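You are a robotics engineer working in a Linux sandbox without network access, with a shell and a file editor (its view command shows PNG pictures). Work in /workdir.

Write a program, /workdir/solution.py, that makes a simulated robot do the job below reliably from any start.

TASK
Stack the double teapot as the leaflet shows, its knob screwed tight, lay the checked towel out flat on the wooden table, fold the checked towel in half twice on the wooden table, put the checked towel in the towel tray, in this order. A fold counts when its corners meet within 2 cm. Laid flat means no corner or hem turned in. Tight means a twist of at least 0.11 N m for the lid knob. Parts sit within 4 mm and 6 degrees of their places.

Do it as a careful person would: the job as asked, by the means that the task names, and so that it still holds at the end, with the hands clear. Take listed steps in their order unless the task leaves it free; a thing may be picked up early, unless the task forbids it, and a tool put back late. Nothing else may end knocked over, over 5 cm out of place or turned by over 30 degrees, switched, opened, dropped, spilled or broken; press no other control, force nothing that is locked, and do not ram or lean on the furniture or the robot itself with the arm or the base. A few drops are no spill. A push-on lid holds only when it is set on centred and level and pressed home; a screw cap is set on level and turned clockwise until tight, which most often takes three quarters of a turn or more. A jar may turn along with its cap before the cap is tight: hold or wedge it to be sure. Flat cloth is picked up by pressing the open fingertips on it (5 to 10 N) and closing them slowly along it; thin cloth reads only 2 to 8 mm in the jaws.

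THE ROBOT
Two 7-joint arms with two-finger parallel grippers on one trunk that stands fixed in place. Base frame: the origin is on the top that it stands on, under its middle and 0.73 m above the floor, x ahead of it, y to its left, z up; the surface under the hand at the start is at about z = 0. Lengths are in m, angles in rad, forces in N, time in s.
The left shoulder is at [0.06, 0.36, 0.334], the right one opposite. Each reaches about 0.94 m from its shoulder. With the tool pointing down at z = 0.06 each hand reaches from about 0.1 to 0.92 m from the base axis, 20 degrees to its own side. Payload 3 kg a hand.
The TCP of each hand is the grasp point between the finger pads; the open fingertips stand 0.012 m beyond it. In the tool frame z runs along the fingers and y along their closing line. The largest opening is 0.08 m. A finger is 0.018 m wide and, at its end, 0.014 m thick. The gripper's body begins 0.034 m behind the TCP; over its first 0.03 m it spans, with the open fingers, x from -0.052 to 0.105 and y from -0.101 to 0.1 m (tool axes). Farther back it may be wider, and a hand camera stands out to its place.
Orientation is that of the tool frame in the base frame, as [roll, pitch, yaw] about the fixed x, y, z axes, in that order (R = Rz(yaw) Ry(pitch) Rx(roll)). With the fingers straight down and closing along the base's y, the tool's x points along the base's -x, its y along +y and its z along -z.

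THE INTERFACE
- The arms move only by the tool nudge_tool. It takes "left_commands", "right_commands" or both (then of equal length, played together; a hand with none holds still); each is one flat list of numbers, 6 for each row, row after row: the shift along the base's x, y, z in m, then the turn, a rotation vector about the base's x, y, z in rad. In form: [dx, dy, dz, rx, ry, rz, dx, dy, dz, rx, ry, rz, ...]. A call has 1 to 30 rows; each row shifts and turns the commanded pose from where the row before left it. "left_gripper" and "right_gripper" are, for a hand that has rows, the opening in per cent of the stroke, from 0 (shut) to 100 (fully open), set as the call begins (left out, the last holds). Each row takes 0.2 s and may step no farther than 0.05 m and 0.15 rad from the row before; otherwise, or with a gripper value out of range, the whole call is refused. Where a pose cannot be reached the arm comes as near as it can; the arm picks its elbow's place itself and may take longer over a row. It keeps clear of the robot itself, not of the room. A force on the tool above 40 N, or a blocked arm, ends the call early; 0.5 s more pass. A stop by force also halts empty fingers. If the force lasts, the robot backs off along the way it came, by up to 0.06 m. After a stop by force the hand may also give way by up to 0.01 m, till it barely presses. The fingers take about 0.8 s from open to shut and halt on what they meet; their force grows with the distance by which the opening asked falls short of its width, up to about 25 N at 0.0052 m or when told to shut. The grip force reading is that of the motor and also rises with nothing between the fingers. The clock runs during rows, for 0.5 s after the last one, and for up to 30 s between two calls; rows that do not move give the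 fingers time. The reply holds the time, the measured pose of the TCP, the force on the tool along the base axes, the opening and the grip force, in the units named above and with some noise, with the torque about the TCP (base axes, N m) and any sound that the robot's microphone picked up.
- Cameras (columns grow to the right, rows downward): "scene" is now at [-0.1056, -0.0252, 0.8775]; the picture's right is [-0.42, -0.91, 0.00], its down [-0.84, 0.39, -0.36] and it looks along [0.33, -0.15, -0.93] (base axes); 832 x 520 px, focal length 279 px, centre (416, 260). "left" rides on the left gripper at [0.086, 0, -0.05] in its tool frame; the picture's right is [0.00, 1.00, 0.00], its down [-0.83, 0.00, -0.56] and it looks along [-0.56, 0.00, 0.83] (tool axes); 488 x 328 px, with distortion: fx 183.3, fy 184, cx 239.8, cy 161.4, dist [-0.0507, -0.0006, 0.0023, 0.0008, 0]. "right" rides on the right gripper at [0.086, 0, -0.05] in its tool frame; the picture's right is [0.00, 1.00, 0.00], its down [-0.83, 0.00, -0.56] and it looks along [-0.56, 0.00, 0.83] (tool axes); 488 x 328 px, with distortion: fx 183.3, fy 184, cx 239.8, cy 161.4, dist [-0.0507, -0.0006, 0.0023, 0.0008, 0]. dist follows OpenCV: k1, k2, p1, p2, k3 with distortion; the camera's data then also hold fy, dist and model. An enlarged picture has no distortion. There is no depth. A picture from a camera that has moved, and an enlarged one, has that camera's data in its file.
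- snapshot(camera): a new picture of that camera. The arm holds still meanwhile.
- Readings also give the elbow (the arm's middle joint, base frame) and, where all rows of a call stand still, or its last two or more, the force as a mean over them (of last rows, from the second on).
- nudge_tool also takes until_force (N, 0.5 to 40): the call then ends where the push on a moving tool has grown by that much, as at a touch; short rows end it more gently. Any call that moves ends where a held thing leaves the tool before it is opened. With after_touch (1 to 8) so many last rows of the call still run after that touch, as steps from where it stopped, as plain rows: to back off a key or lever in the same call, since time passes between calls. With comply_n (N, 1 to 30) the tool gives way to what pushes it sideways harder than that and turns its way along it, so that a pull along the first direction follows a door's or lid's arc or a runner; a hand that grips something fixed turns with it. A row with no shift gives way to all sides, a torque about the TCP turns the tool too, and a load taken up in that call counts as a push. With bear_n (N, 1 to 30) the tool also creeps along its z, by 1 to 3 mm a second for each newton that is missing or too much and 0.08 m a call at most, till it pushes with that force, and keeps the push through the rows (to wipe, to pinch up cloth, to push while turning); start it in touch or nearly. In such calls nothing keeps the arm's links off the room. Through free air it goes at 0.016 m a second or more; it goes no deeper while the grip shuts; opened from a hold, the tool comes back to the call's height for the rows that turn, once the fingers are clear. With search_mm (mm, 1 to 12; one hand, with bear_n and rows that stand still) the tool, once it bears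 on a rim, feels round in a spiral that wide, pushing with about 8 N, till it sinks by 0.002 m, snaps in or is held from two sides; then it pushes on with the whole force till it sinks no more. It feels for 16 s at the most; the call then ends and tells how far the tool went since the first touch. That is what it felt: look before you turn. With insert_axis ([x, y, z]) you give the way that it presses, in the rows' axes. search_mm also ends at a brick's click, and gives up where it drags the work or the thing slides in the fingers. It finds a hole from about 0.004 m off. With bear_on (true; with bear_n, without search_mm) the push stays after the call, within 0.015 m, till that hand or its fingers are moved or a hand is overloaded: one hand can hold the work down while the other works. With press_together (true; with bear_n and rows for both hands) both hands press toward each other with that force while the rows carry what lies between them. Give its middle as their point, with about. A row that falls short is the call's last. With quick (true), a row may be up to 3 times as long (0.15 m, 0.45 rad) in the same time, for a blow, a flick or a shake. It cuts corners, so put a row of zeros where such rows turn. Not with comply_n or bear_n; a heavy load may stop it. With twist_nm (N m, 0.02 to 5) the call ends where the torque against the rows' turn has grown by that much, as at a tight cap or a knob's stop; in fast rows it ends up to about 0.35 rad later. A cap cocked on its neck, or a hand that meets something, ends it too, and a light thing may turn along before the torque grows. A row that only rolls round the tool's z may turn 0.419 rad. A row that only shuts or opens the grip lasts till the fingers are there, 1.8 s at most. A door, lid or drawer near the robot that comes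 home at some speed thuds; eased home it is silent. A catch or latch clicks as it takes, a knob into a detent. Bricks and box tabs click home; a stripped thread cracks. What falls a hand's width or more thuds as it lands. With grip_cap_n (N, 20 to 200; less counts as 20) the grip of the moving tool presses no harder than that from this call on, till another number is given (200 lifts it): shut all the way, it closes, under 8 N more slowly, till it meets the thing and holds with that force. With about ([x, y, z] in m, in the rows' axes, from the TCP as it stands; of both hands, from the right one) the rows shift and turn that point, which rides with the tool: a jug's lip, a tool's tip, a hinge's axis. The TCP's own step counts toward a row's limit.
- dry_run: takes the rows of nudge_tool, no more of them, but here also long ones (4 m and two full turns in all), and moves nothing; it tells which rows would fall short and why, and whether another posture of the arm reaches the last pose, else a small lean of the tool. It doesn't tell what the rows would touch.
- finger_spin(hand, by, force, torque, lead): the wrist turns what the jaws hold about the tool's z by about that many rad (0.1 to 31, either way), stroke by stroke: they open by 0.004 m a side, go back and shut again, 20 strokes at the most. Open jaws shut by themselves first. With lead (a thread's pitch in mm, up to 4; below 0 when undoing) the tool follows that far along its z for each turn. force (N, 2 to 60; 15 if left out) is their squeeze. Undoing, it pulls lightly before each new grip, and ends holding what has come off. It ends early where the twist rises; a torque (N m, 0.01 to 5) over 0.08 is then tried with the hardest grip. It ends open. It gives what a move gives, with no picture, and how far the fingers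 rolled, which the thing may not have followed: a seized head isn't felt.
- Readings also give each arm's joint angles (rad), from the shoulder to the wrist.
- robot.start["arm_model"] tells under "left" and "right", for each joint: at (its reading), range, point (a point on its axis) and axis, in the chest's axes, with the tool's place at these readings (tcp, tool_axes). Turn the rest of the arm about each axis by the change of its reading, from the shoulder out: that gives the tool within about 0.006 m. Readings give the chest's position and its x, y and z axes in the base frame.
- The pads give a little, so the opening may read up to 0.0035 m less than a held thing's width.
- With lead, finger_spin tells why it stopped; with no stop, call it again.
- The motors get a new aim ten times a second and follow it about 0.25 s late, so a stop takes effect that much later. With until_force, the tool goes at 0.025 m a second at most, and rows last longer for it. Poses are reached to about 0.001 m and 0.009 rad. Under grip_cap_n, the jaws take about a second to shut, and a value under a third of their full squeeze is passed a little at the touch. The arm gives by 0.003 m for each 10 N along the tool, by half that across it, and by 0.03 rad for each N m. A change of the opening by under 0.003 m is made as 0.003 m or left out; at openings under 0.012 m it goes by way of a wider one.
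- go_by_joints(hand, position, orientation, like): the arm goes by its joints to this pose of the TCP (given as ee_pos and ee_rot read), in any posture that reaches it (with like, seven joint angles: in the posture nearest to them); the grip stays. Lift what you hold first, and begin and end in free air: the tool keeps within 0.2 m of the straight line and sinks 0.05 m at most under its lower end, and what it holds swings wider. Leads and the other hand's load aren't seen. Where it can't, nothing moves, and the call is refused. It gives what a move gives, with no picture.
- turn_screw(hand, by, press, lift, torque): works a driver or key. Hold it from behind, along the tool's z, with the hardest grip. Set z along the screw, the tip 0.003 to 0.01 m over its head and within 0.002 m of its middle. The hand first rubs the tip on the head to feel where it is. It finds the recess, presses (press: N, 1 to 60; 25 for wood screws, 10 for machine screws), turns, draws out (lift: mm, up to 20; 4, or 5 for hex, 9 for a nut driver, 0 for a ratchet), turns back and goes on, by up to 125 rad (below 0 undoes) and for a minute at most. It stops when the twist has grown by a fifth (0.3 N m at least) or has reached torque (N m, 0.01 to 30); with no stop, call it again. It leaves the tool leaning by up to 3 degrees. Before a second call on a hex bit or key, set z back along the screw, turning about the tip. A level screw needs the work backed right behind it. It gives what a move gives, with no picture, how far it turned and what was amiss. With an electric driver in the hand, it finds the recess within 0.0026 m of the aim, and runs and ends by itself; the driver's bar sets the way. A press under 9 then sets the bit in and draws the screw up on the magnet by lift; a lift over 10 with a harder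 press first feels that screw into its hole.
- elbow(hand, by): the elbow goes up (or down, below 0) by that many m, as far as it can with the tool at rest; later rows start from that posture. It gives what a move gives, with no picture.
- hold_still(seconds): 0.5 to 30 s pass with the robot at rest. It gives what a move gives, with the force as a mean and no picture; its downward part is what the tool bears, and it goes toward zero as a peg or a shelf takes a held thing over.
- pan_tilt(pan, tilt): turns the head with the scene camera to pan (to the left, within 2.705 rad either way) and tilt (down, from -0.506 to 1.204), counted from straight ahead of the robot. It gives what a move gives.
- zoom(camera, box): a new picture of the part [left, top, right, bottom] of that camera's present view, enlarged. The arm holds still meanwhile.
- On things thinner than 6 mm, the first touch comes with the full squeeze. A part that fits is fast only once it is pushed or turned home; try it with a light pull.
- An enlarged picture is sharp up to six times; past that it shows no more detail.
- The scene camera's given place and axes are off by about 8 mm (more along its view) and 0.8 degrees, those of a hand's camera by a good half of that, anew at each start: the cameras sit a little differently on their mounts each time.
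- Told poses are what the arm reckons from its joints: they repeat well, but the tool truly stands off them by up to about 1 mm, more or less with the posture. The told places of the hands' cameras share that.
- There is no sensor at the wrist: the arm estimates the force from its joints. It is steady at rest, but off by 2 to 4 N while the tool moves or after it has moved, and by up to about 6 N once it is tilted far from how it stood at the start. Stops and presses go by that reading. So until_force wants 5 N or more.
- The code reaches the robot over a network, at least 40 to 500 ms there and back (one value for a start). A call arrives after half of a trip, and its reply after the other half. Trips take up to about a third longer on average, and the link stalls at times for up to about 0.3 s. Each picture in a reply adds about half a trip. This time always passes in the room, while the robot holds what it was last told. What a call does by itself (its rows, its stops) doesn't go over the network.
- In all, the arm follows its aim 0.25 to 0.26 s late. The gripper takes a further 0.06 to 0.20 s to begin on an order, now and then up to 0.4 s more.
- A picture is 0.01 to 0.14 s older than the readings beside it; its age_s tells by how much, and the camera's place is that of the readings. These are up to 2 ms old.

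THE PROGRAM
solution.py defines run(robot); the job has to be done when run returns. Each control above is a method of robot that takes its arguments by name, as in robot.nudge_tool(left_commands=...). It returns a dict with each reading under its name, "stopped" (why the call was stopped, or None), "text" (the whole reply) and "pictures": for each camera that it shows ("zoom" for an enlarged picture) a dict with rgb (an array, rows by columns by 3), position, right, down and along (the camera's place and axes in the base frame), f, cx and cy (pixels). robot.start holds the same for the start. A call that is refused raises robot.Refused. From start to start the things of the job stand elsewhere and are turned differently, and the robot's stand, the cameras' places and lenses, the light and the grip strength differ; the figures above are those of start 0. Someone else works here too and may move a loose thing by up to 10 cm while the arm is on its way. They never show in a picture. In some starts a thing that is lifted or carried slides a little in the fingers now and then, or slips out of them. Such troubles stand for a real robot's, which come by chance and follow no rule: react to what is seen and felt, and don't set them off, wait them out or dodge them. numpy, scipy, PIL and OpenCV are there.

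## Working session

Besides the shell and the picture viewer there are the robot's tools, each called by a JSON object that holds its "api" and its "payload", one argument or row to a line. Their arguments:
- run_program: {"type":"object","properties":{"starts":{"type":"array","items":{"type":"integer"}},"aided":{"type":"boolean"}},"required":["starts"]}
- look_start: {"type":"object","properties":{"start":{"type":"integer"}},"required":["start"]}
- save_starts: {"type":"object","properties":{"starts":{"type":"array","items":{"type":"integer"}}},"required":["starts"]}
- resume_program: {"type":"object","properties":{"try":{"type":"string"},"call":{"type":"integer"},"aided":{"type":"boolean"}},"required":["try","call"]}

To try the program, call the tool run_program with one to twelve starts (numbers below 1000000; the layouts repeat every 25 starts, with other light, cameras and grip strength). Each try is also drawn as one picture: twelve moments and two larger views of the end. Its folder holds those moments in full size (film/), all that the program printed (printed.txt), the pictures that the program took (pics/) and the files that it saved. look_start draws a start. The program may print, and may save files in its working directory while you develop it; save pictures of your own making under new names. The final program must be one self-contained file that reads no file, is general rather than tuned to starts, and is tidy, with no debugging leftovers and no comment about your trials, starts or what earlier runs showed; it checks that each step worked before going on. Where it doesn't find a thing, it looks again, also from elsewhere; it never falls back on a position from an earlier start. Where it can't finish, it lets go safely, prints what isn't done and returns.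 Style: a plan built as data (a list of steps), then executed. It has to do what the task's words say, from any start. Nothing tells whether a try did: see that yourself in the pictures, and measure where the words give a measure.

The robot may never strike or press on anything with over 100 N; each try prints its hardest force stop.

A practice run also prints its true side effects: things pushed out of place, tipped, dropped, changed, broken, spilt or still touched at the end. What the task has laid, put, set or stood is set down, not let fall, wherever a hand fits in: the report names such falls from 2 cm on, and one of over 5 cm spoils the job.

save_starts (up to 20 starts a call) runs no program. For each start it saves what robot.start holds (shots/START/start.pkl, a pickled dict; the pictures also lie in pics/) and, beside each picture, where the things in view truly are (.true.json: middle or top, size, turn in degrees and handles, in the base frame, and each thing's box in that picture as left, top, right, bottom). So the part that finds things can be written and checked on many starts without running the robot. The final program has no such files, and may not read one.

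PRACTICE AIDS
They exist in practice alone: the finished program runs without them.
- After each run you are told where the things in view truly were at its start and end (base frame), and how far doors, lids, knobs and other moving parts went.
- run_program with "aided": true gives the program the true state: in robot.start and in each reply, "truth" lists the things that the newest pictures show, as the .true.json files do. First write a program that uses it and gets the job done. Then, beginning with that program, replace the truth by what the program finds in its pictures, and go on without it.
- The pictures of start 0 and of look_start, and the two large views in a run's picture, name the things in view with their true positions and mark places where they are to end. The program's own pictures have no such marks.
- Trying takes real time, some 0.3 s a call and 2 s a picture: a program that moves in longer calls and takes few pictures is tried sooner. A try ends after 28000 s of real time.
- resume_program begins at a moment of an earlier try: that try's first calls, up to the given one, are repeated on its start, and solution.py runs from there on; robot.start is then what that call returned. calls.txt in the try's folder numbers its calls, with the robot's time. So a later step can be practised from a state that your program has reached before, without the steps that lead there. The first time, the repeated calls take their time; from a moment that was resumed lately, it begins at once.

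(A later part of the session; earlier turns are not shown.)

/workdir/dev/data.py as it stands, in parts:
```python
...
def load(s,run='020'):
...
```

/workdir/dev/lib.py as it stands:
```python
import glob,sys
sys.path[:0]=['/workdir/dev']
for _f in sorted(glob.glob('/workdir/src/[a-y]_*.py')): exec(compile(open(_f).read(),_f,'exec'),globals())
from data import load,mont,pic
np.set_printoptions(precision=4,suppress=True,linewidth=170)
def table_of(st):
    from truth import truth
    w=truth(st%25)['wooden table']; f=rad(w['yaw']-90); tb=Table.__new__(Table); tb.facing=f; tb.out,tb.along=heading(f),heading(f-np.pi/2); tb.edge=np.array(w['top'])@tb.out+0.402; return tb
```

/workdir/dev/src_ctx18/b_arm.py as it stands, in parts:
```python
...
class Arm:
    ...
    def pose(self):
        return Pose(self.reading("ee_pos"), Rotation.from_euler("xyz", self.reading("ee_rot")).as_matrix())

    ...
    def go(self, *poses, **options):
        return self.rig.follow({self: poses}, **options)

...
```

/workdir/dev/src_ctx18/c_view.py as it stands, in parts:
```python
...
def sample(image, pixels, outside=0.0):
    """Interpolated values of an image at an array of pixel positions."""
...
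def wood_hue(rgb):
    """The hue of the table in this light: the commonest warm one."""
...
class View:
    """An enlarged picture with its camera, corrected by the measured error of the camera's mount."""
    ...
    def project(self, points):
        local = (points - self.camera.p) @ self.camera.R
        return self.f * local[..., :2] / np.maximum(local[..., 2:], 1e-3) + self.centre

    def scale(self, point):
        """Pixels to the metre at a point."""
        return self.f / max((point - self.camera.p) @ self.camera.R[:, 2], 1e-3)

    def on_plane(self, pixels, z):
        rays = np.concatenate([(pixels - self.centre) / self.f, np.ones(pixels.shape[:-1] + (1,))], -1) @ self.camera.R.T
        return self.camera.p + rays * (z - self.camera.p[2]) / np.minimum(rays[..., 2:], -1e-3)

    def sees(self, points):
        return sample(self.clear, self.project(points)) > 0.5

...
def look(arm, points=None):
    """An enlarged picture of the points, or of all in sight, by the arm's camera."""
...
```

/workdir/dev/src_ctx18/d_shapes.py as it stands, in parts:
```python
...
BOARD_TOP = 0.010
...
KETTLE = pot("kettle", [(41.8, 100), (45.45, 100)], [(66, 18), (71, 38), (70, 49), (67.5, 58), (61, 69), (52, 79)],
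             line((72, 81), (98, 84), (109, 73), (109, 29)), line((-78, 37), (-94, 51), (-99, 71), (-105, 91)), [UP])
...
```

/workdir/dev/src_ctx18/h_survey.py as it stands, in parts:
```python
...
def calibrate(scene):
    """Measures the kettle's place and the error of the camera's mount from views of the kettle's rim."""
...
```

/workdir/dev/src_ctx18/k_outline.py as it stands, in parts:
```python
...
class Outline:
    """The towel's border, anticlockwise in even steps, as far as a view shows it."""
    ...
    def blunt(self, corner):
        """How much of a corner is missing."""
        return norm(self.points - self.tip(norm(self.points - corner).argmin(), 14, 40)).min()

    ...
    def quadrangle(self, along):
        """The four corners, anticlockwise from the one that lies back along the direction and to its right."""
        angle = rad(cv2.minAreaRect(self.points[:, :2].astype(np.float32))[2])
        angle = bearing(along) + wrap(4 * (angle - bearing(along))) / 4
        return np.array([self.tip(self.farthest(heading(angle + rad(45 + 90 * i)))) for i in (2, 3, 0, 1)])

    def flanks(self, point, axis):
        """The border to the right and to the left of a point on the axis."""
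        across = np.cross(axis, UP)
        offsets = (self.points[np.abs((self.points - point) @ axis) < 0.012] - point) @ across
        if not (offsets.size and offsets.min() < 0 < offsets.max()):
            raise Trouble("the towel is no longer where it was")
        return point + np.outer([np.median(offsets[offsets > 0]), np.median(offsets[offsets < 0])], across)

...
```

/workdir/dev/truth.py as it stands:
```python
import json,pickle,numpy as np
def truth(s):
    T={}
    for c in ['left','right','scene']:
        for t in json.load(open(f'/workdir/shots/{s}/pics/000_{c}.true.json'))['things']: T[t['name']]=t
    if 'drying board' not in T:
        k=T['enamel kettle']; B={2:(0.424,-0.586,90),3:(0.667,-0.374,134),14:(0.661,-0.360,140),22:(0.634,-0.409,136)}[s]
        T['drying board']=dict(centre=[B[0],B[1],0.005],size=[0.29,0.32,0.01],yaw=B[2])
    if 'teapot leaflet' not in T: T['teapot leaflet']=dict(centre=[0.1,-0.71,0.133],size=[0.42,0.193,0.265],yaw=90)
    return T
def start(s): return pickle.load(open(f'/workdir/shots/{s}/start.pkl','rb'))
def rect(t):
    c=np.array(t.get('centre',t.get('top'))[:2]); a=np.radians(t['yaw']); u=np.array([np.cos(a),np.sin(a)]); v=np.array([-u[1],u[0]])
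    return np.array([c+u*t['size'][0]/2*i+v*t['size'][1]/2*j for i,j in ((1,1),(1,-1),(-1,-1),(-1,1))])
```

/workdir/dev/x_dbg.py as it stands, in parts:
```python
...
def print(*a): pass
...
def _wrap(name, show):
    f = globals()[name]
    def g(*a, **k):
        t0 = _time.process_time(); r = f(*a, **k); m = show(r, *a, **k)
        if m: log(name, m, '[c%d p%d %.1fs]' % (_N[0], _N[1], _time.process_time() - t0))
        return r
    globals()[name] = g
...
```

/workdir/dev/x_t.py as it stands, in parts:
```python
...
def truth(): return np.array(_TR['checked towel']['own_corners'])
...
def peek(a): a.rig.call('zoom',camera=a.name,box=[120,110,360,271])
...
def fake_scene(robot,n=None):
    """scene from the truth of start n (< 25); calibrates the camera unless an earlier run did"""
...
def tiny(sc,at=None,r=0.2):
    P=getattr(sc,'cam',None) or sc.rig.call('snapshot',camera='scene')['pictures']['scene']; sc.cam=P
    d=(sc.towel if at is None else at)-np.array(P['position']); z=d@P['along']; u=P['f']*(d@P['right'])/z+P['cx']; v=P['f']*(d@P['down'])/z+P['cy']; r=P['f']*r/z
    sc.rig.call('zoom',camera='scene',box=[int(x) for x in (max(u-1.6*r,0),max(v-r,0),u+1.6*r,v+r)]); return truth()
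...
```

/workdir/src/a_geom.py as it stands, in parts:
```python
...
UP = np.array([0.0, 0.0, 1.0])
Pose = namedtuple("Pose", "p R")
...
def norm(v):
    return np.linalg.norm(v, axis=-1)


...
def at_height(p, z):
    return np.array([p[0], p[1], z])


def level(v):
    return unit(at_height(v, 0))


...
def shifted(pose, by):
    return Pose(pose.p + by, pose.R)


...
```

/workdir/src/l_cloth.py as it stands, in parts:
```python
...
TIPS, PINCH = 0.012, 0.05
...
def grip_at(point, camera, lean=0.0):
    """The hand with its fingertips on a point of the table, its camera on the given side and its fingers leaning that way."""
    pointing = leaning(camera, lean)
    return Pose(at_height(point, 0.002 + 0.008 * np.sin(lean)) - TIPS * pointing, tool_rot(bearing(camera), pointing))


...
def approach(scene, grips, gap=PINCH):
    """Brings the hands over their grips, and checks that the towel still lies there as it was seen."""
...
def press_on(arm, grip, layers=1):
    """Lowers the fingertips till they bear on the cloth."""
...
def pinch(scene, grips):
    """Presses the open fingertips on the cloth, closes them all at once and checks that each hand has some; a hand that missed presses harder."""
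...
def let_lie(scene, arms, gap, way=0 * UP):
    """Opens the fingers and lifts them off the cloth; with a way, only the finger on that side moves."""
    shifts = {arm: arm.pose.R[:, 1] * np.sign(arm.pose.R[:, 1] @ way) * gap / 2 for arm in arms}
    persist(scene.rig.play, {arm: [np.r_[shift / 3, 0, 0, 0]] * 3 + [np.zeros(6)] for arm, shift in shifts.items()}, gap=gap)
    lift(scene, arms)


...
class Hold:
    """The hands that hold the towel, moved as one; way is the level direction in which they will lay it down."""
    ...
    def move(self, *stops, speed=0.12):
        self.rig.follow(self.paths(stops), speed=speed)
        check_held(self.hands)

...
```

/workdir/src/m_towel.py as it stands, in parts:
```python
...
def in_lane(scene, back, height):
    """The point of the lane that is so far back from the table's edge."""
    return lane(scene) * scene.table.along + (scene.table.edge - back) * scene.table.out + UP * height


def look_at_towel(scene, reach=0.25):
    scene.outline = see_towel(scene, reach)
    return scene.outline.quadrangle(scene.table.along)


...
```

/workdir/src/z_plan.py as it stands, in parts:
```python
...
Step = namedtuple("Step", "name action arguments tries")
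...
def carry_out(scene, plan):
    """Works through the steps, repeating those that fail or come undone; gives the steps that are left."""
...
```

View /workdir/pics/m0.png

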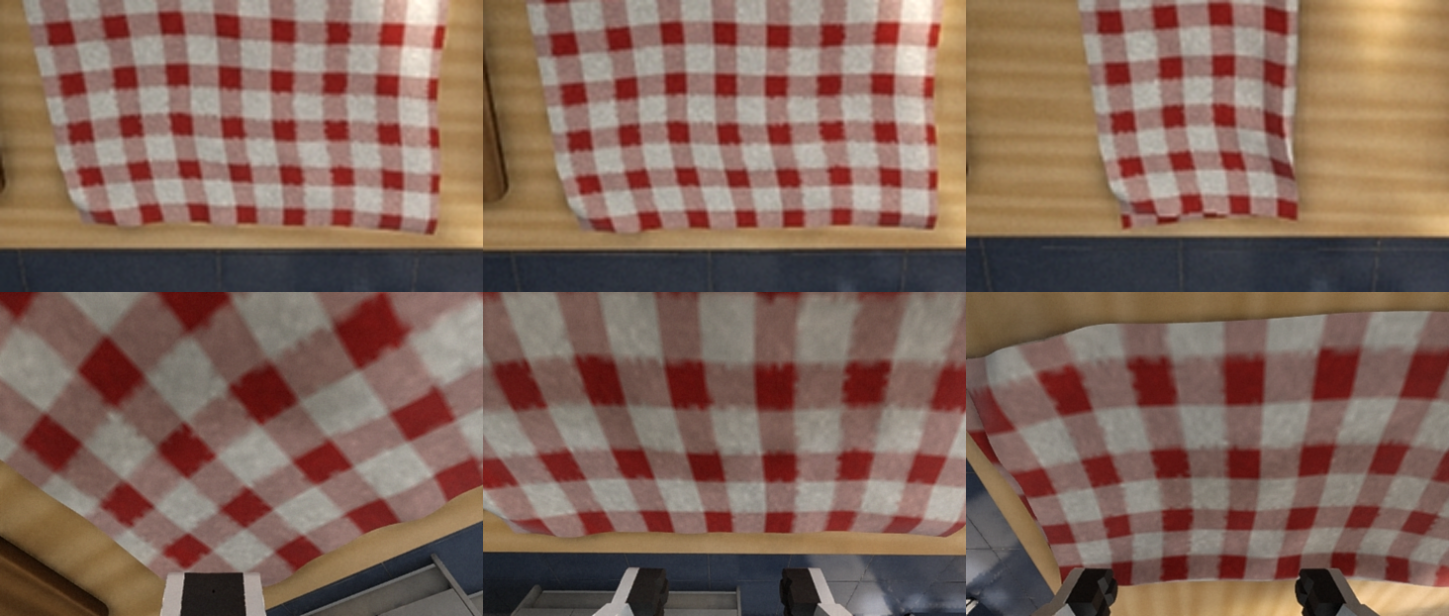

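```bash
cd /workdir; cat > dev/t_bl.py <<'E'
import sys,json,glob,os; sys.path.insert(0,'/workdir/dev')
from lib import *
from multiprocessing import Pool
def one(d):
    st=int(d.split('start')[1]); tb=table_of(st); fs=sorted(glob.glob(d+'/pics/*_zoom.png')); rd=lambda f:cv2.imread(f)[...,::-1].copy()
    wood=wood_hue(rd(fs[0])); out=[]
    for f in fs[20:]:
        P=json.load(open(f[:-4]+'.json'))
        if not 0.36<P['position'][2]<0.45 or P['f']>330: continue
        P['rgb']=rd(f); v=View(P,np.zeros(6),wood); c=v.on_plane(np.array([244.,164]),0)
        try: o=Outline(tb,v,c,0.35)
        except Trouble: continue
        if o.area<0.1: continue
        q=o.quadrangle(tb.along); out.append(f[-12:-9]+':'+'/'.join('%.0f'%(1000*o.blunt(k)) for k in q))
    return d[14:]+' '+' '.join(out)
with Pool(4) as p:
    for l in p.map(one,[d for r in sys.argv[1:] for d in sorted(glob.glob('/workdir/runs/%s_start*'%r))]):
        if ':' in l: print(l)
E
time python dev/t_bl.py 174 175 179 181
```

```text
174_start100 269:3/5/1/4 286:4/6/0/4
174_start102 269:4/6/3/4 289:5/6/4/5
174_start107 271:2/4/6/5 288:2/6/6/8
174_start108 277:3/6/12/5 294:5/6/9/5
174_start110 314:5/4/8/8 334:4/3/10/7
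174_start113 253:3/6/5/4 269:4/6/6/5
174_start114 273:2/4/6/10 289:3/4/5/7
174_start116 264:3/4/7/4 284:5/4/5/6
174_start117 245:4/5/3/2 263:4/4/5/2
174_start122 285:0/6/2/5 302:4/6/4/2
175_start100 243:3/5/6/7 261:3/7/13/7
175_start106 270:3/5/6/6 288:3/4/5/2
175_start107 241:2/5/6/6 259:4/7/7/3
175_start108 251:3/4/11/6 268:5/5/10/6
175_start111 243:4/7/5/5 261:3/7/7/3
175_start120 393:2/4/5/12 410:6/5/3/8
175_start124 306:3/5/6/7 326:5/4/5/6
179_start125 241:2/7/4/4 257:3/5/5/6
179_start126 285:4/5/5/3 302:4/5/5/2
179_start129 263:2/4/3/9 280:4/3/6/10
179_start130 240:4/6/4/4 257:4/7/6/5
179_start131 244:2/6/4/4 261:5/5/3/4
179_start134 243:2/7/9/8 260:5/6/10/7
179_start144 261:3/7/7/3 279:4/8/7/5
179_start145 274:2/4/4/10 291:4/5/6/9
179_start148 263:4/5/3/6 279:4/5/3/3
181_start200 240:2/4/6/7 257:3/4/5/8
181_start201 259:4/7/4/5 277:3/7/3/3
181_start202 279:4/4/6/5 299:5/4/5/7
181_start203 291:2/6/5/8 309:3/5/7/10
181_start204 303:3/4/2/6 320:5/4/3/6
181_start205 325:3/5/3/5 341:4/5/4/3
181_start206 240:3/6/3/4 257:4/6/4/5
181_start207 285:2/6/2/5 301:4/5/5/5
181_start208 253:3/5/11/4 270:4/6/12/3
181_start209 261:2/6/11/6 279:4/5/9/5
181_start211 272:2/5/5/6 290:4/6/5/5
real	0m36.319s
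user	0m59.875s
sys	0m3.818s
```

```bash
cd /workdir; cat > dev/t_bl2.py <<'E'
import sys,json,glob,os; sys.path.insert(0,'/workdir/dev')
from lib import *
from multiprocessing import Pool
def one(d):
    st=int(d.split('start')[1]); tb=table_of(st); fs=sorted(glob.glob(d+'/pics/*_zoom.png')); rd=lambda f:cv2.imread(f)[...,::-1].copy()
    wood=wood_hue(rd(fs[0])); out=[]
    for f in fs[20:]:
        P=json.load(open(f[:-4]+'.json'))
        if not 0.36<P['position'][2]<0.45 or P['f']>330: continue
        P['rgb']=rd(f); v=View(P,np.zeros(6),wood); c=v.on_plane(np.array([244.,164]),0)
        try: o=Outline(tb,v,c,0.35)
        except Trouble: continue
        if o.area<0.1: continue
        q=o.quadrangle(tb.along); ims=[]
        for k,s in ((2,1),(3,-1)):
            a=np.linspace(-0.06,0.02,118); pts=q[k]+a[:,None,None]*tb.out+s*a[None,:,None]*tb.along
            im=sample(P['rgb'].astype(np.float32),v.project(pts)); im=np.ascontiguousarray(np.clip(im*120/im.mean(),0,255).astype(np.uint8)[...,::-1])
            cv2.putText(im,'%s %.0f'%(st if k==2 else '',1000*o.blunt(q[k])),(2,112),0,0.45,(255,0,0)); ims.append(im)
        return np.hstack(ims)
with Pool(4) as p: ims=[i for i in p.map(one,[d for r in sys.argv[1:] for d in sorted(glob.glob('/workdir/runs/%s_start*'%r))]) if i is not None]
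ims+=[0*ims[0]]*(-len(ims)%6)
cv2.imwrite('/workdir/pics/m0.png',np.vstack([np.hstack(ims[i:i+6]) for i in range(0,len(ims),6)]))
E
time python dev/t_bl2.py 174 175 179 181
```

```text
real	0m16.635s
user	0m27.430s
sys	0m1.641s
```

View /workdir/pics/m0.png

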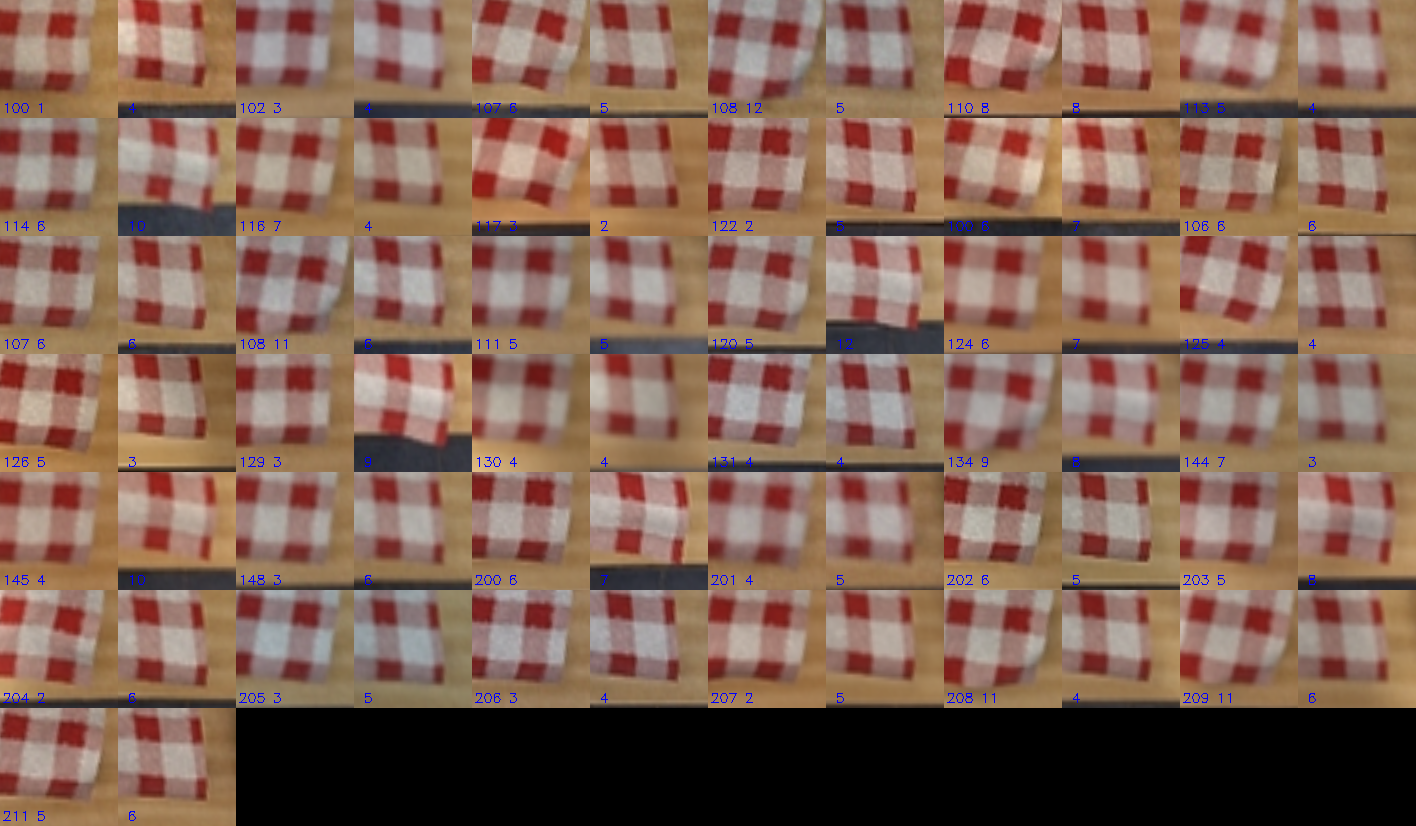

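```bash
cd /workdir; python - <<'E'
import glob,json,numpy as np
for r in (174,175,179):
  for d in sorted(glob.glob('runs/%d_start*'%r)):
    try: D=json.load(open(d+'/data.json'))['look']
    except: continue
    out=[]
    for l in D[1:3]:
        C=np.array(l['C']); q=np.array(l['quad']); k=np.linalg.norm(C[:,:2]-q[2,:2],axis=1).argmin()
        s=sorted(np.linalg.norm(C-C[k],axis=1))
        out.append('%s z%.0f top%.0f sides %.0f %.0f'%(np.round(C[k,:2]-q[2,:2]).astype(int),C[k,2],1000*l['top'],s[1],s[2]))
    if D[1:]: print(d[5:],*out,sep=' | ')
E
```

```text
174_start100 | [-2  5] z1 top7 sides 292 392 | [-1  5] z1 top7 sides 292 393
174_start102 | [-1  4] z1 top36 sides 183 189 | [-2  4] z1 top40 sides 167 183
174_start107 | [4 2] z2 top7 sides 287 393 | [3 3] z2 top7 sides 292 393
174_start108 | [6 6] z1 top11 sides 289 391 | [5 6] z1 top10 sides 294 391
174_start110 | [-3  3] z1 top35 sides 192 208 | [-4  4] z1 top35 sides 192 208
174_start113 | [-8  2] z1 top7 sides 288 393 | [-5  0] z1 top7 sides 292 394
174_start114 | [ 1 -2] z1 top33 sides 203 290 | [2 2] z1 top6 sides 289 391
174_start116 | [-2  5] z1 top36 sides 196 199 | [-2  5] z1 top37 sides 177 190
174_start117 | [4 3] z3 top7 sides 288 394 | [4 4] z3 top7 sides 294 394
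174_start118 | [ 3 -2] z1 top33 sides 200 287 | [ 0 -4] z1 top33 sides 219 289
174_start122 | [0 3] z1 top7 sides 291 392 | [0 2] z1 top7 sides 292 392
175_start100 | [-1  1] z1 top7 sides 288 395 | [-3  7] z1 top6 sides 290 392
175_start106 | [5 4] z1 top7 sides 290 394 | [5 4] z1 top7 sides 294 391
175_start107 | [-2  3] z1 top6 sides 290 393 | [-2  3] z1 top7 sides 292 393
175_start108 | [7 6] z1 top10 sides 289 391 | [6 6] z1 top9 sides 291 388
175_start111 | [-2  6] z1 top7 sides 293 394 | [-3  5] z1 top7 sides 292 393
175_start120 | [3 6] z1 top7 sides 287 395 | [3 4] z1 top7 sides 293 392
175_start124 | [0 1] z1 top36 sides 171 199 | [0 2] z1 top36 sides 171 199
179_start125 | [-3  2] z1 top6 sides 287 396 | [-3  0] z1 top6 sides 292 391
179_start126 | [-2  7] z1 top7 sides 289 395 | [-1  4] z1 top7 sides 294 396
179_start129 | [-1  2] z1 top7 sides 292 392 | [-1  3] z1 top7 sides 291 391
179_start130 | [-2  0] z1 top8 sides 291 393 | [-2  2] z1 top9 sides 293 393
179_start131 | [2 0] z1 top7 sides 290 396 | [2 1] z1 top7 sides 294 391
179_start134 | [3 4] z2 top9 sides 284 390 | [5 2] z2 top9 sides 291 391
179_start144 | [-2  4] z1 top7 sides 289 394 | [-2  4] z1 top7 sides 293 392
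179_start145 | [3 4] z1 top7 sides 286 392 | [4 3] z1 top7 sides 292 395
179_start148 | [2 2] z1 top6 sides 291 396 | [0 4] z1 top6 sides 295 394
```

```bash
cd /workdir; python - <<'E'
import sys,re; sys.path.insert(0,'/workdir/dev'); from sub import sub
sub('m_towel','''def fold_once(scene):''','''def pinch_error(scene, across):
    """How far the middle of the hem that the right hand has pinched lies from its fingers, toward across."""
    tips = at_height(scene.right.pose.p, 0)
    points = Outline(scene.table, look(scene.right), tips, 0.17).points - tips
    offsets = points[np.abs(points @ np.cross(UP, across)) < 0.005] @ across
    return (offsets.min() + offsets.max()) / 2


def pinch_middle(scene, grips, across):
    """Pinches both hems; where the right hand has gathered more of one side, it spreads the cloth again and pinches farther over."""
    arm, grip = scene.right, grips[scene.right]
    pinch(scene, grips)
    for _ in range(3):
        error = pinch_error(scene, across)
        if abs(error) < 0.008:
            break
        press_on(arm, grip, 2)
        let_lie(scene, [arm], PINCH)
        grip = shifted(grip, 0.4 * error * across)
        arm.go(shifted(grip, UP * 0.025))
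        pinch(scene, {arm: grip})


def fold_once(scene):''')
sub('m_towel','''    approach(scene, grips)
    pinch(scene, grips)
    hold = Hold(scene, arms, np.cross(UP, axis))''','''    approach(scene, grips)
    pinch_middle(scene, grips, np.cross(axis, UP))
    hold = Hold(scene, arms, np.cross(UP, axis))''')
E
cat >> dev/x_w.py <<'E'
_wrap('pinch_error',lambda r,sc,a:log('  perr %.1f'%(1000*r), ts(truth()-sc.right.pose.p*[1,1,0]) if 'checked towel' in _TR else ''))
E
cat dev/gen.py | head -30; for s in 202 208; do python - <<E
import re
print([l.strip() for l in open('runs/181_start$s/calls.txt')][0:1], open('runs/181_start$s/calls.txt').read().count('\n'))
E
done; sed -n 205,216p runs/181_start202/calls.txt | tr '\n' ';'
```

```text
"""writes dev/x_state.py: true layouts and the mounts measured in earlier runs"""
import glob,json,re,sys,os; sys.path.insert(0,'/workdir/dev')
from truth import truth,start
W={}
for n in range(25):
    T=truth(n); t=T['towel tray']; k=T['enamel kettle']; b=T['drying board']; l=T['teapot leaflet']; w=T['wooden table']
    W[n]=dict(table=w['top'][:2]+[w['yaw']],tray=t.get('top',t.get('centre'))[:2]+[t['yaw']],kettle=k['centre'][:2]+[k['yaw']],board=b['centre'][:2]+[b['yaw']],leaflet=l['centre'][:2]+[l['yaw']])
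M={}
for f in sorted(glob.glob('/workdir/runs/*/mount.json')):
  if int(f.split('/')[3][:3])>=91: M[int(re.search(r'start(\d+)',f)[1])]=json.load(open(f))
open('/workdir/dev/x_state.py','w').write('\n_W=%r\n_M=%r\n'%(W,M))
R={}
for l in open('/workdir/dev/points.txt'):
    for a in l.split():
        run,st,c=a.split(':'); t=[float(x.split()[1]) for x in open('/workdir/runs/%s_start%s/calls.txt'%(run,st)) if x.split()[0]==c][0]; R[t]=(int(st),a)
open('/workdir/dev/x_state.py','a').write('_R=%r\n'%R)
['1 4.1 s nudge_tool'] 367
['1 4.8 s nudge_tool'] 337
205 408.0 s nudge_tool;206 411.0 s nudge_tool;207 412.9 s nudge_tool;208 414.6 s nudge_tool;209 420.8 s nudge_tool;210 421.2 s zoom;211 423.7 s nudge_tool;212 429.5 s nudge_tool;213 432.6 s nudge_tool;214 435.5 s nudge_tool;215 436.0 s zoom;216 437.6 s nudge_tool;
```

```bash
cd /workdir; cat > dev/mnt.py <<'E'
"""mnt.py RUN_start...: writes mount.json for an unaided run from its pictures"""
import sys,json,glob; sys.path.insert(0,'/workdir/dev')
import lib; from lib import *
from truth import truth,start
from types import SimpleNamespace as NS
for d in sys.argv[1:]:
    st=int(d.split('start')[1]); d='/workdir/runs/'+d; fs=sorted(glob.glob(d+'/pics/*_zoom.png')); rd=lambda f:cv2.imread(f)[...,::-1].copy(); wood=wood_hue(rd(fs[0]))
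    it=iter(fs[6:10])
    def look(arm,p=None):
        f=next(it); P=json.load(open(f[:-4]+'.json')); P['rgb']=rd(f); return View(P,np.zeros(6),wood)
    lib.look=look; lib.within_reach=lambda a,p:p
    k=truth(st%25)['enamel kettle']; arm=NS(mount=np.zeros(6),azimuth=lambda p:0)
    sc=NS(right=arm,things={KETTLE:Pose(at_height(k['centre'],BOARD_TOP),np.eye(3))},travel=lambda *a:None); calibrate(sc)
    json.dump([arm.mount.tolist(),wood.tolist()],open(d+'/mount.json','w')); print(d,arm.mount)
E
python dev/mnt.py 181_start202 181_start208 181_start210 181_start207
cat > dev/x_e.py <<'E'
LOOSE=False
def shot(sc,label):
    C=tiny(sc,sc.right.pose.p*[1,1,0.5]-0.05*sc.table.out,0.2); log(label,ts(C-sc.right.pose.p*[1,1,0]),'gap %.1f'%(1000*sc.right.gap))
def run(robot):
    global pinch,jut_out,tow,take_overhang
    if abs(robot.start['t']-527.9)<0.3:
        sc=fake_scene(robot,202); arms=sc.arms; axis=level(sc.right.pose.p-sc.left.pose.p)
        grips={sc.right:grip_at(sc.right.pose.p,-axis),sc.left:grip_at(sc.left.pose.p,axis)}
        p=pinch; first=[1]
        def pinch(sc,g):
            if first: first.pop()
            else: p(sc,g)
        pinch_middle(sc,grips,np.cross(axis,UP))
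        hold = Hold(sc, arms, np.cross(UP, axis))
        hold.move((at_height(hold.middle + 0.03 * sc.table.out, 0.17), hold.way), speed=0.1)
        C=tiny(sc); log('hang',ts(C[0]-C[3]),ts(C[1]-C[2]))
    else:
        sc=fake_scene(robot,208); sc.towel=in_lane(sc,0.17,0); look_at_towel(sc); out=sc.table.out
        def jut_out(sc,*a): return sc.outline.flanks(in_lane(sc,0.015,0),out)+0.04*out
        t=tow; to=take_overhang
        def take_overhang(sc,*a): r=to(sc,*a); peek(sc.right); shot(sc,'held'); return r
        def tow(arm,*stops,**k):
            for s in stops: t(arm,s,**k); look(arm); shot(sc,'tow')
        carry_out(sc,[Step('f',fold_twice,(),1)])
E
./mx dev/x_w.py
```

```text
/workdir/runs/181_start202 [ 0.0033 -0.0009 -0.0028 -0.0049 -0.0019 -0.0019]
/workdir/runs/181_start208 [ 0.0012  0.0031  0.0035 -0.0082  0.0023 -0.0031]
/workdir/runs/181_start210 [-0.0021  0.0001 -0.0201  0.0099  0.0031 -0.0191]
/workdir/runs/181_start207 [ 0.0039  0.0027 -0.0064 -0.002  -0.0041 -0.0019]
```

{"api": "resume_program", "payload": {
  "try": "181_start202",
  "call": 252,
  "aided": true
}}

```text
start 202: the program crashed; ended at 563 s after 9 calls; force stops 0; side effects: none; picture: runs/182_start202/film.png
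truly, at the start (base frame, m): enamel kettle middle [0.396, -0.524, 0.06], turned 0.0 degrees; enamel teapot middle [0.365, -0.676, 0.05], turned 0.0 degrees; tea strainer middle [0.519, -0.755, 0.032], turned 6.0 degrees; teapot lid middle [0.598, -0.668, 0.026], turned 81.0 degrees; knob collar middle [0.569, -0.51, 0.014], turned -161.0 degrees; lid knob middle [0.58, -0.424, 0.01], turned 43.0 degrees; checked towel middle [0.437, -0.214, 0.01], its own corners [[0.56, -0.355, 0.001], [0.588, -0.083, 0.001], [0.429, -0.217, 0.013], [0.272, -0.336, 0.002]], 59% lying open; wooden table top [0.21, -0.265, 0.0], turned 90.0 degrees; towel tray top [0.352, 0.113, 0.004], turned 65.0 degrees; towel tray middle [0.352, 0.113, 0.015], turned 65.0 degrees; drying board middle [0.425, -0.586, 0.005], turned 90.0 degrees
truly, at the end (base frame, m): enamel kettle middle [0.396, -0.526, 0.06], turned 0.0 degrees; enamel teapot middle [0.397, -0.527, 0.142], turned 1.0 degrees; tea strainer middle [0.393, -0.526, 0.167], turned -141.0 degrees; teapot lid middle [0.392, -0.525, 0.207], turned -22.0 degrees; knob collar middle [0.392, -0.526, 0.213], turned 81.0 degrees; lid knob middle [0.392, -0.525, 0.227], turned -88.0 degrees; checked towel middle [0.394, -0.249, 0.001], its own corners [[0.591, -0.094, 0.001], [0.195, -0.103, 0.001], [0.207, -0.393, 0.001], [0.594, -0.385, 0.001]], 98% lying open; wooden table top [0.21, -0.265, 0.0], turned 90.0 degrees; towel tray top [0.352, 0.113, 0.004], turned 65.0 degrees; drying board middle [0.425, -0.586, 0.005], turned 90.0 degrees; towel tray middle [0.352, 0.113, 0.015], turned 65.0 degrees
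Traceback (most recent call last):
  File "solution.py", line 2373, in run
    pinch_middle(sc,grips,np.cross(axis,UP))
    ~~~~~~~~~~~~^^^^^^^^^^^^^^^^^^^^^^^^^^^^
  File "solution.py", line 1989, in pinch_middle
    press_on(arm, grip, 2)
    ~~~~~~~~^^^^^^^^^^^^^^
  File "solution.py", line 1675, in press_on
    raise Trouble("the fingers met something above the towel")
<run_path>.Trouble: the fingers met something above the towel
```

{"api": "resume_program", "payload": {
  "try": "181_start208",
  "call": 266,
  "aided": true
}}

```text
start 208: the program ran to its end; ended at 534 s after 41 calls; force stops 0; side effects: none; picture: runs/183_start208/film.png
truly, at the start (base frame, m): enamel kettle middle [0.559, -0.315, 0.06], turned 45.0 degrees; enamel teapot middle [0.643, -0.446, 0.05], turned 45.0 degrees; tea strainer middle [0.796, -0.44, 0.028], turned -114.0 degrees; teapot lid middle [0.777, -0.231, 0.021], turned -125.0 degrees; knob collar middle [0.536, -0.085, 0.005], turned 112.0 degrees; lid knob middle [0.751, -0.489, 0.01], turned 125.0 degrees; checked towel middle [0.393, -0.059, 0.01], its own corners [[0.577, -0.021, 0.001], [0.353, 0.137, 0.001], [0.391, -0.066, 0.012], [0.418, -0.262, 0.002]], 59% lying open; wooden table top [0.265, -0.251, 0.0], turned 135.0 degrees; towel tray top [0.192, 0.142, 0.004], turned 139.0 degrees; teapot leaflet middle [0.46, -0.613, 0.133], turned 139.0 degrees; drying board middle [0.622, -0.339, 0.005], turned 135.0 degrees
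truly, at the end (base frame, m): enamel kettle middle [0.559, -0.315, 0.06], turned 45.0 degrees; enamel teapot middle [0.561, -0.314, 0.142], turned 46.0 degrees; tea strainer middle [0.559, -0.318, 0.167], turned 137.0 degrees; teapot lid middle [0.56, -0.319, 0.207], turned 126.0 degrees; knob collar middle [0.56, -0.318, 0.213], turned -17.0 degrees; lid knob middle [0.56, -0.319, 0.227], turned 37.0 degrees; checked towel middle [0.429, -0.062, 0.005], its own corners [[0.406, -0.179, 0.01], [0.416, -0.172, 0.001], [0.41, -0.177, 0.001], [0.41, -0.176, 0.009]], 27% lying open; wooden table top [0.265, -0.251, 0.0], turned 135.0 degrees; towel tray top [0.192, 0.142, 0.004], turned 139.0 degrees; towel tray middle [0.192, 0.142, 0.015], turned 139.0 degrees
```

```bash
cd /workdir; cat runs/182*/log.txt runs/183*/log.txt; python - <<'E'
import glob,cv2,numpy as np
pics=sorted(glob.glob('/workdir/runs/182_*/pics/*_zoom.png'))[:3]+sorted(glob.glob('/workdir/runs/183_*/pics/*_zoom.png'))[1:]
ims=[]
for p in pics[:20]:
    im=cv2.imread(p); im=cv2.resize(np.clip(im*(100/im.mean()),0,255).astype(np.uint8),(293,197)); cv2.putText(im,p[-12:-9],(3,14),0,0.5,(0,255,255)); ims.append(im)
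ims+=[0*ims[0]]*(-len(ims)%5)
cv2.imwrite('/workdir/pics/m0.png',np.vstack([np.hstack(ims[i:i+5]) for i in range(0,len(ims),5)]))
E
```

```text
528   perr -70.5 [[-293,158,1],[-284,-238,1],[6,-226,1],[-2,161,1]]
492   see 0.0588 [145 394 137 401] mis 22 c2 F1 [0,13,-4] [1,7,0] e414
508 held [[61,24,25],[60,-367,1],[58,-374,1],[58,17,19]] gap 2.9
510 tow [[61,25,95],[61,-344,1],[60,-350,1],[57,17,85]] gap 2.8
513 tow [[61,21,225],[63,-247,1],[62,-255,1],[60,11,213]] gap 2.8
516 tow [[64,0,193],[64,-179,1],[63,-187,1],[57,-26,177]] gap 2.8
518 tow [[65,-1,152],[64,-118,1],[63,-126,1],[63,-10,137]] gap 2.8
522 tow [[64,-4,88],[64,-66,1],[63,-74,1],[63,2,75]] gap 2.8
524 tow [[65,-1,58],[65,-36,1],[64,-44,1],[64,1,48]] gap 2.8
526 tow [[64,-4,42],[64,-25,1],[64,-32,2],[62,-13,34]] gap 2.8
533   see 0.0310 [144 203 165 200] mis 6 c41 F2 15 [[-1,-4,10],[1,8,1],[0,0,1],[-1,1,9]] z24
```

View /workdir/pics/m0.png

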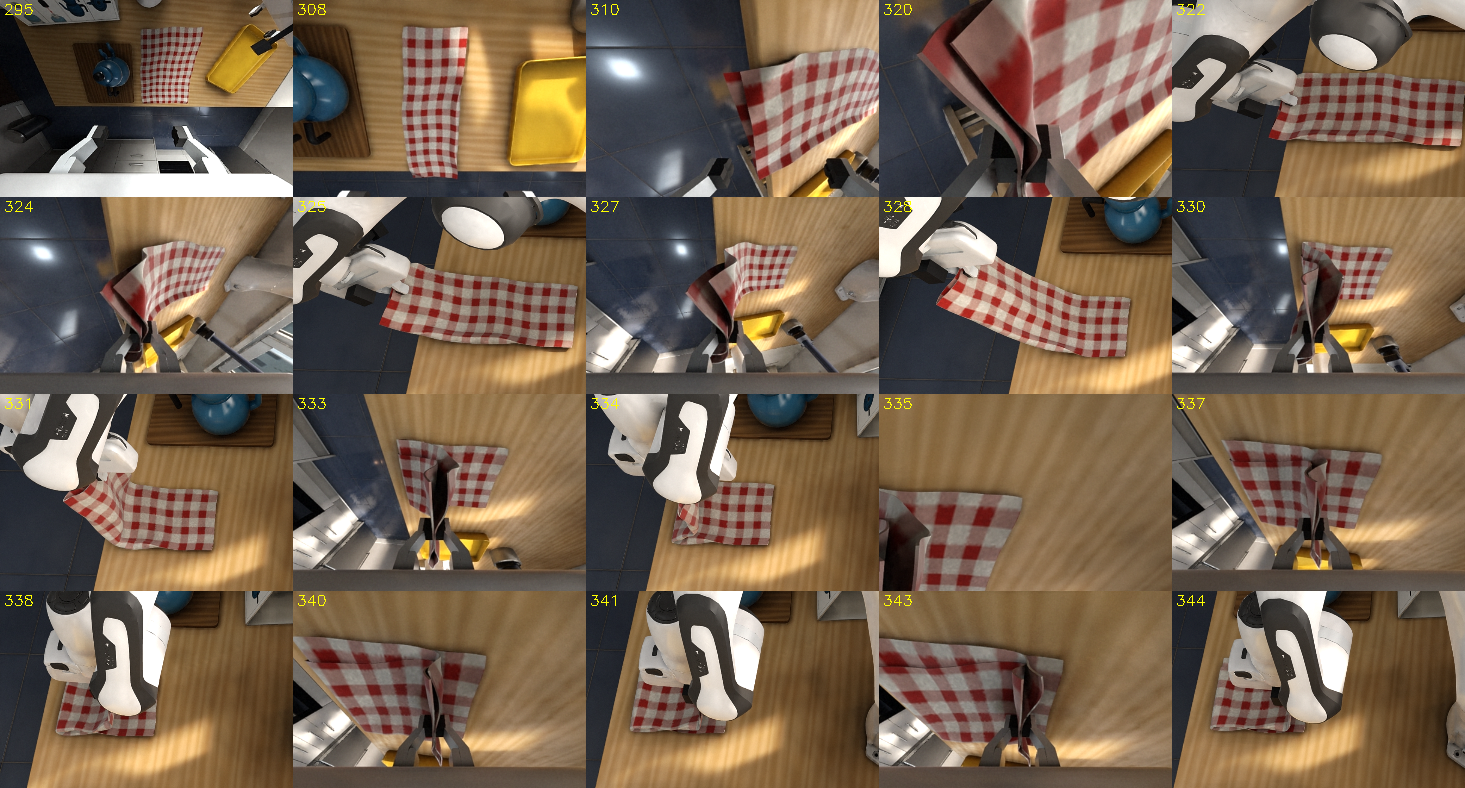

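```bash
cd /workdir; sed -n 262,280p runs/181_start202/calls.txt | tr '\n' ';'; echo; sed -n 100,112p runs/181_start210/calls.txt | tr '\n' ';'; dev/zp 181:210:86,88,90,101,103,105,107,109,111
```

```text
262 554.4 s zoom;263 556.0 s nudge_tool;264 559.1 s nudge_tool;265 560.2 s nudge_tool;266 563.3 s nudge_tool;267 564.5 s nudge_tool;268 571.2 s nudge_tool;269 572.5 s nudge_tool;270 575.4 s nudge_tool;271 575.9 s dry_run;272 576.3 s dry_run;273 576.8 s dry_run;274 577.2 s dry_run;275 579.6 s nudge_tool;276 583.6 s nudge_tool;277 586.4 s nudge_tool;278 588.2 s nudge_tool;279 590.5 s nudge_tool;280 593.9 s nudge_tool;
100 185.5 s nudge_tool;101 185.7 s zoom;102 191.1 s nudge_tool;103 191.3 s zoom;104 192.5 s nudge_tool;105 192.7 s zoom;106 196.8 s nudge_tool;107 197.2 s zoom;108 198.4 s nudge_tool;109 198.6 s zoom;110 204.4 s nudge_tool;111 204.6 s zoom;112 211.3 s nudge_tool;210 86 106; 210 88 109; 210 90 111; 210 101 124; 210 103 126; 210 105 128; 210 107 131; 210 109 133; 210 111 136; 
```

View /workdir/pics/m0.png

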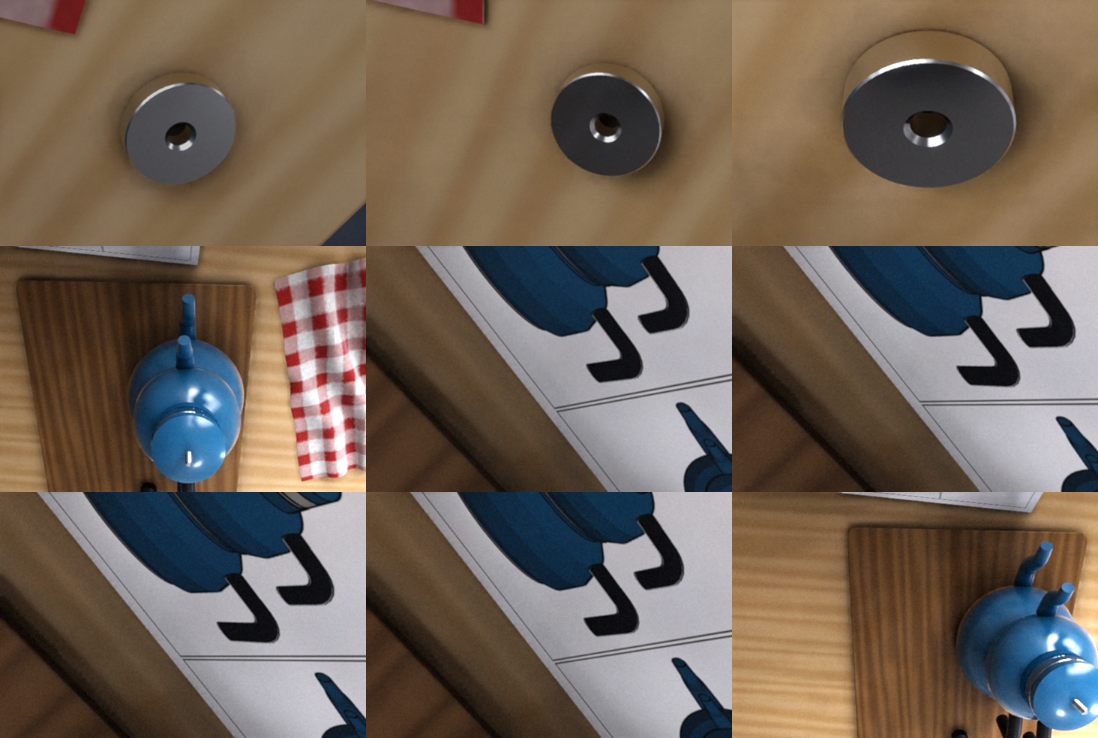

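```bash
cd /workdir; python - <<'E'
import glob,re
n=0
for d in sorted(glob.glob('runs/1*_start*')+glob.glob('runs/0[2-9]*_start*')):
    try: L=open(d+'/log.txt').read().split('\n')
    except: continue
    if not any('TROUBLE' in l or ' ok ' in l for l in L): continue
    if any(re.search(r'ok .*teapot',l) or 'TROUBLE put the' in l and 'towel' not in l or 'TROUBLE set' in l or 'TROUBLE move' in l for l in L): n+=1
    for i,l in enumerate(L):
        if 'TROUBLE' in l and 'left the' in l and 'towel' not in l:
            pos=re.search(r'\[([-\d., ]+)\]$',L[i-1]); z=pos.group(1).split(',')[-1] if pos else '?'
            nxt=[x.split('|')[-1][:38].strip() if 'TROUBLE' in x else 'ok' for x in L[i+1:] if 'TROUBLE' in x or ' ok ' in x][:2]
            print(d[5:].replace('_start',':'),l.split('TROUBLE ')[1][:18],re.search(r'row \d+',l).group(0) if 'row' in l else '','z',z,nxt)
print(n)
E
```

```text
091:50 set the teapot on  row 7 z  0.2208 ['ok', 'ok']
100:34 put the strainer i row 5 z  0.2095 ['stopped in row 5 (right hand): the he', 'the knob is no longer where it was c1']
100:34 put the strainer i row 5 z  0.2484 ['the knob is no longer where it was c1', 'the knob is no longer where it was c1']
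112:110 put the strainer i row 3 z  0.0865 ['the knob is no longer where it was c1', 'the knob is no longer where it was c1']
152:9 fold once | stoppe row 4 z  0.1404 []
171:124 put the strainer i row 9 z  0.2702 ['the strainer is nowhere to be seen c5', 'the strainer is nowhere to be seen c1']
174:108 put the strainer i row 1 z  0.0923 ['ok', 'ok']
174:110 set the teapot on  row 4 z  0.2144 ['the collar is no longer where it was', 'ok']
175:118 set the teapot on  row 11 z  0.2206 ['the teapot is nowhere to be seen c113', 'the teapot is nowhere to be seen c127']
175:120 set the teapot on  row 5 z  0.2197 ['ok', 'ok']
175:123 move parts that wo row 1 z  0.1019 ['the right arm falls short c35-72', 'the right arm falls short c76-110']
179:133 put the lid on the row 5 z  0.2455 ['the lid is nowhere to be seen c83-102', 'the lid is nowhere to be seen c104-12']
179:137 set the teapot on  row 6 z  0.2206 ['the teapot is nowhere to be seen c31-', 'the teapot is nowhere to be seen c55-']
180:103 move parts that wo row 3 z  0.0576 []
79
```

```bash
cd /workdir; python - <<'E'
import sys,json,glob; sys.path.insert(0,'/workdir/dev')
from lib import *
ims=[]
for f in sorted(glob.glob('/workdir/runs/181_start210/pics/*_zoom.png')):
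    if int(f[-12:-9])<120: continue
    P=json.load(open(f[:-4]+'.json')); P['rgb']=cv2.imread(f)[...,::-1].copy(); v=View(P,np.zeros(6),np.array([.24,-.4])); p=np.array([0.595,-0.234,0.014])
    if v.sees(p[None])[0]:
        u=v.project(p); s=v.scale(p)*0.04; im=cv2.getRectSubPix(P['rgb'],(int(2*s),int(2*s)),tuple(map(float,u)))[...,::-1]; im=cv2.resize(im,(180,180),interpolation=cv2.INTER_CUBIC); cv2.putText(im,f[-12:-9],(3,14),0,0.5,(0,255,255)); ims.append(im)
print(len(ims)); cv2.imwrite('/workdir/pics/m0.png',np.hstack(ims[:7]))
E
cat > dev/x_e.py <<'E'
LOOSE=False
def run(robot):
    global pinch
    sc=fake_scene(robot,202); arms=sc.arms; axis=level(sc.right.pose.p-sc.left.pose.p)
    grips={sc.right:grip_at(sc.right.pose.p,-axis),sc.left:grip_at(sc.left.pose.p,axis)}
    p=pinch; first=[1]
    def pinch(sc,g):
        if first: first.pop()
        else: look(sc.right); p(sc,g)
    pinch_middle(sc,grips,np.cross(axis,UP))
    hold = Hold(sc, arms, np.cross(UP, axis))
    hold.move((at_height(hold.middle + 0.03 * sc.table.out, 0.17), hold.way), speed=0.1)
    C=tiny(sc); log('hang',ts(C[0]-C[3]),ts(C[1]-C[2]))
E
./mx dev/x_w.py
```

```text
2
```

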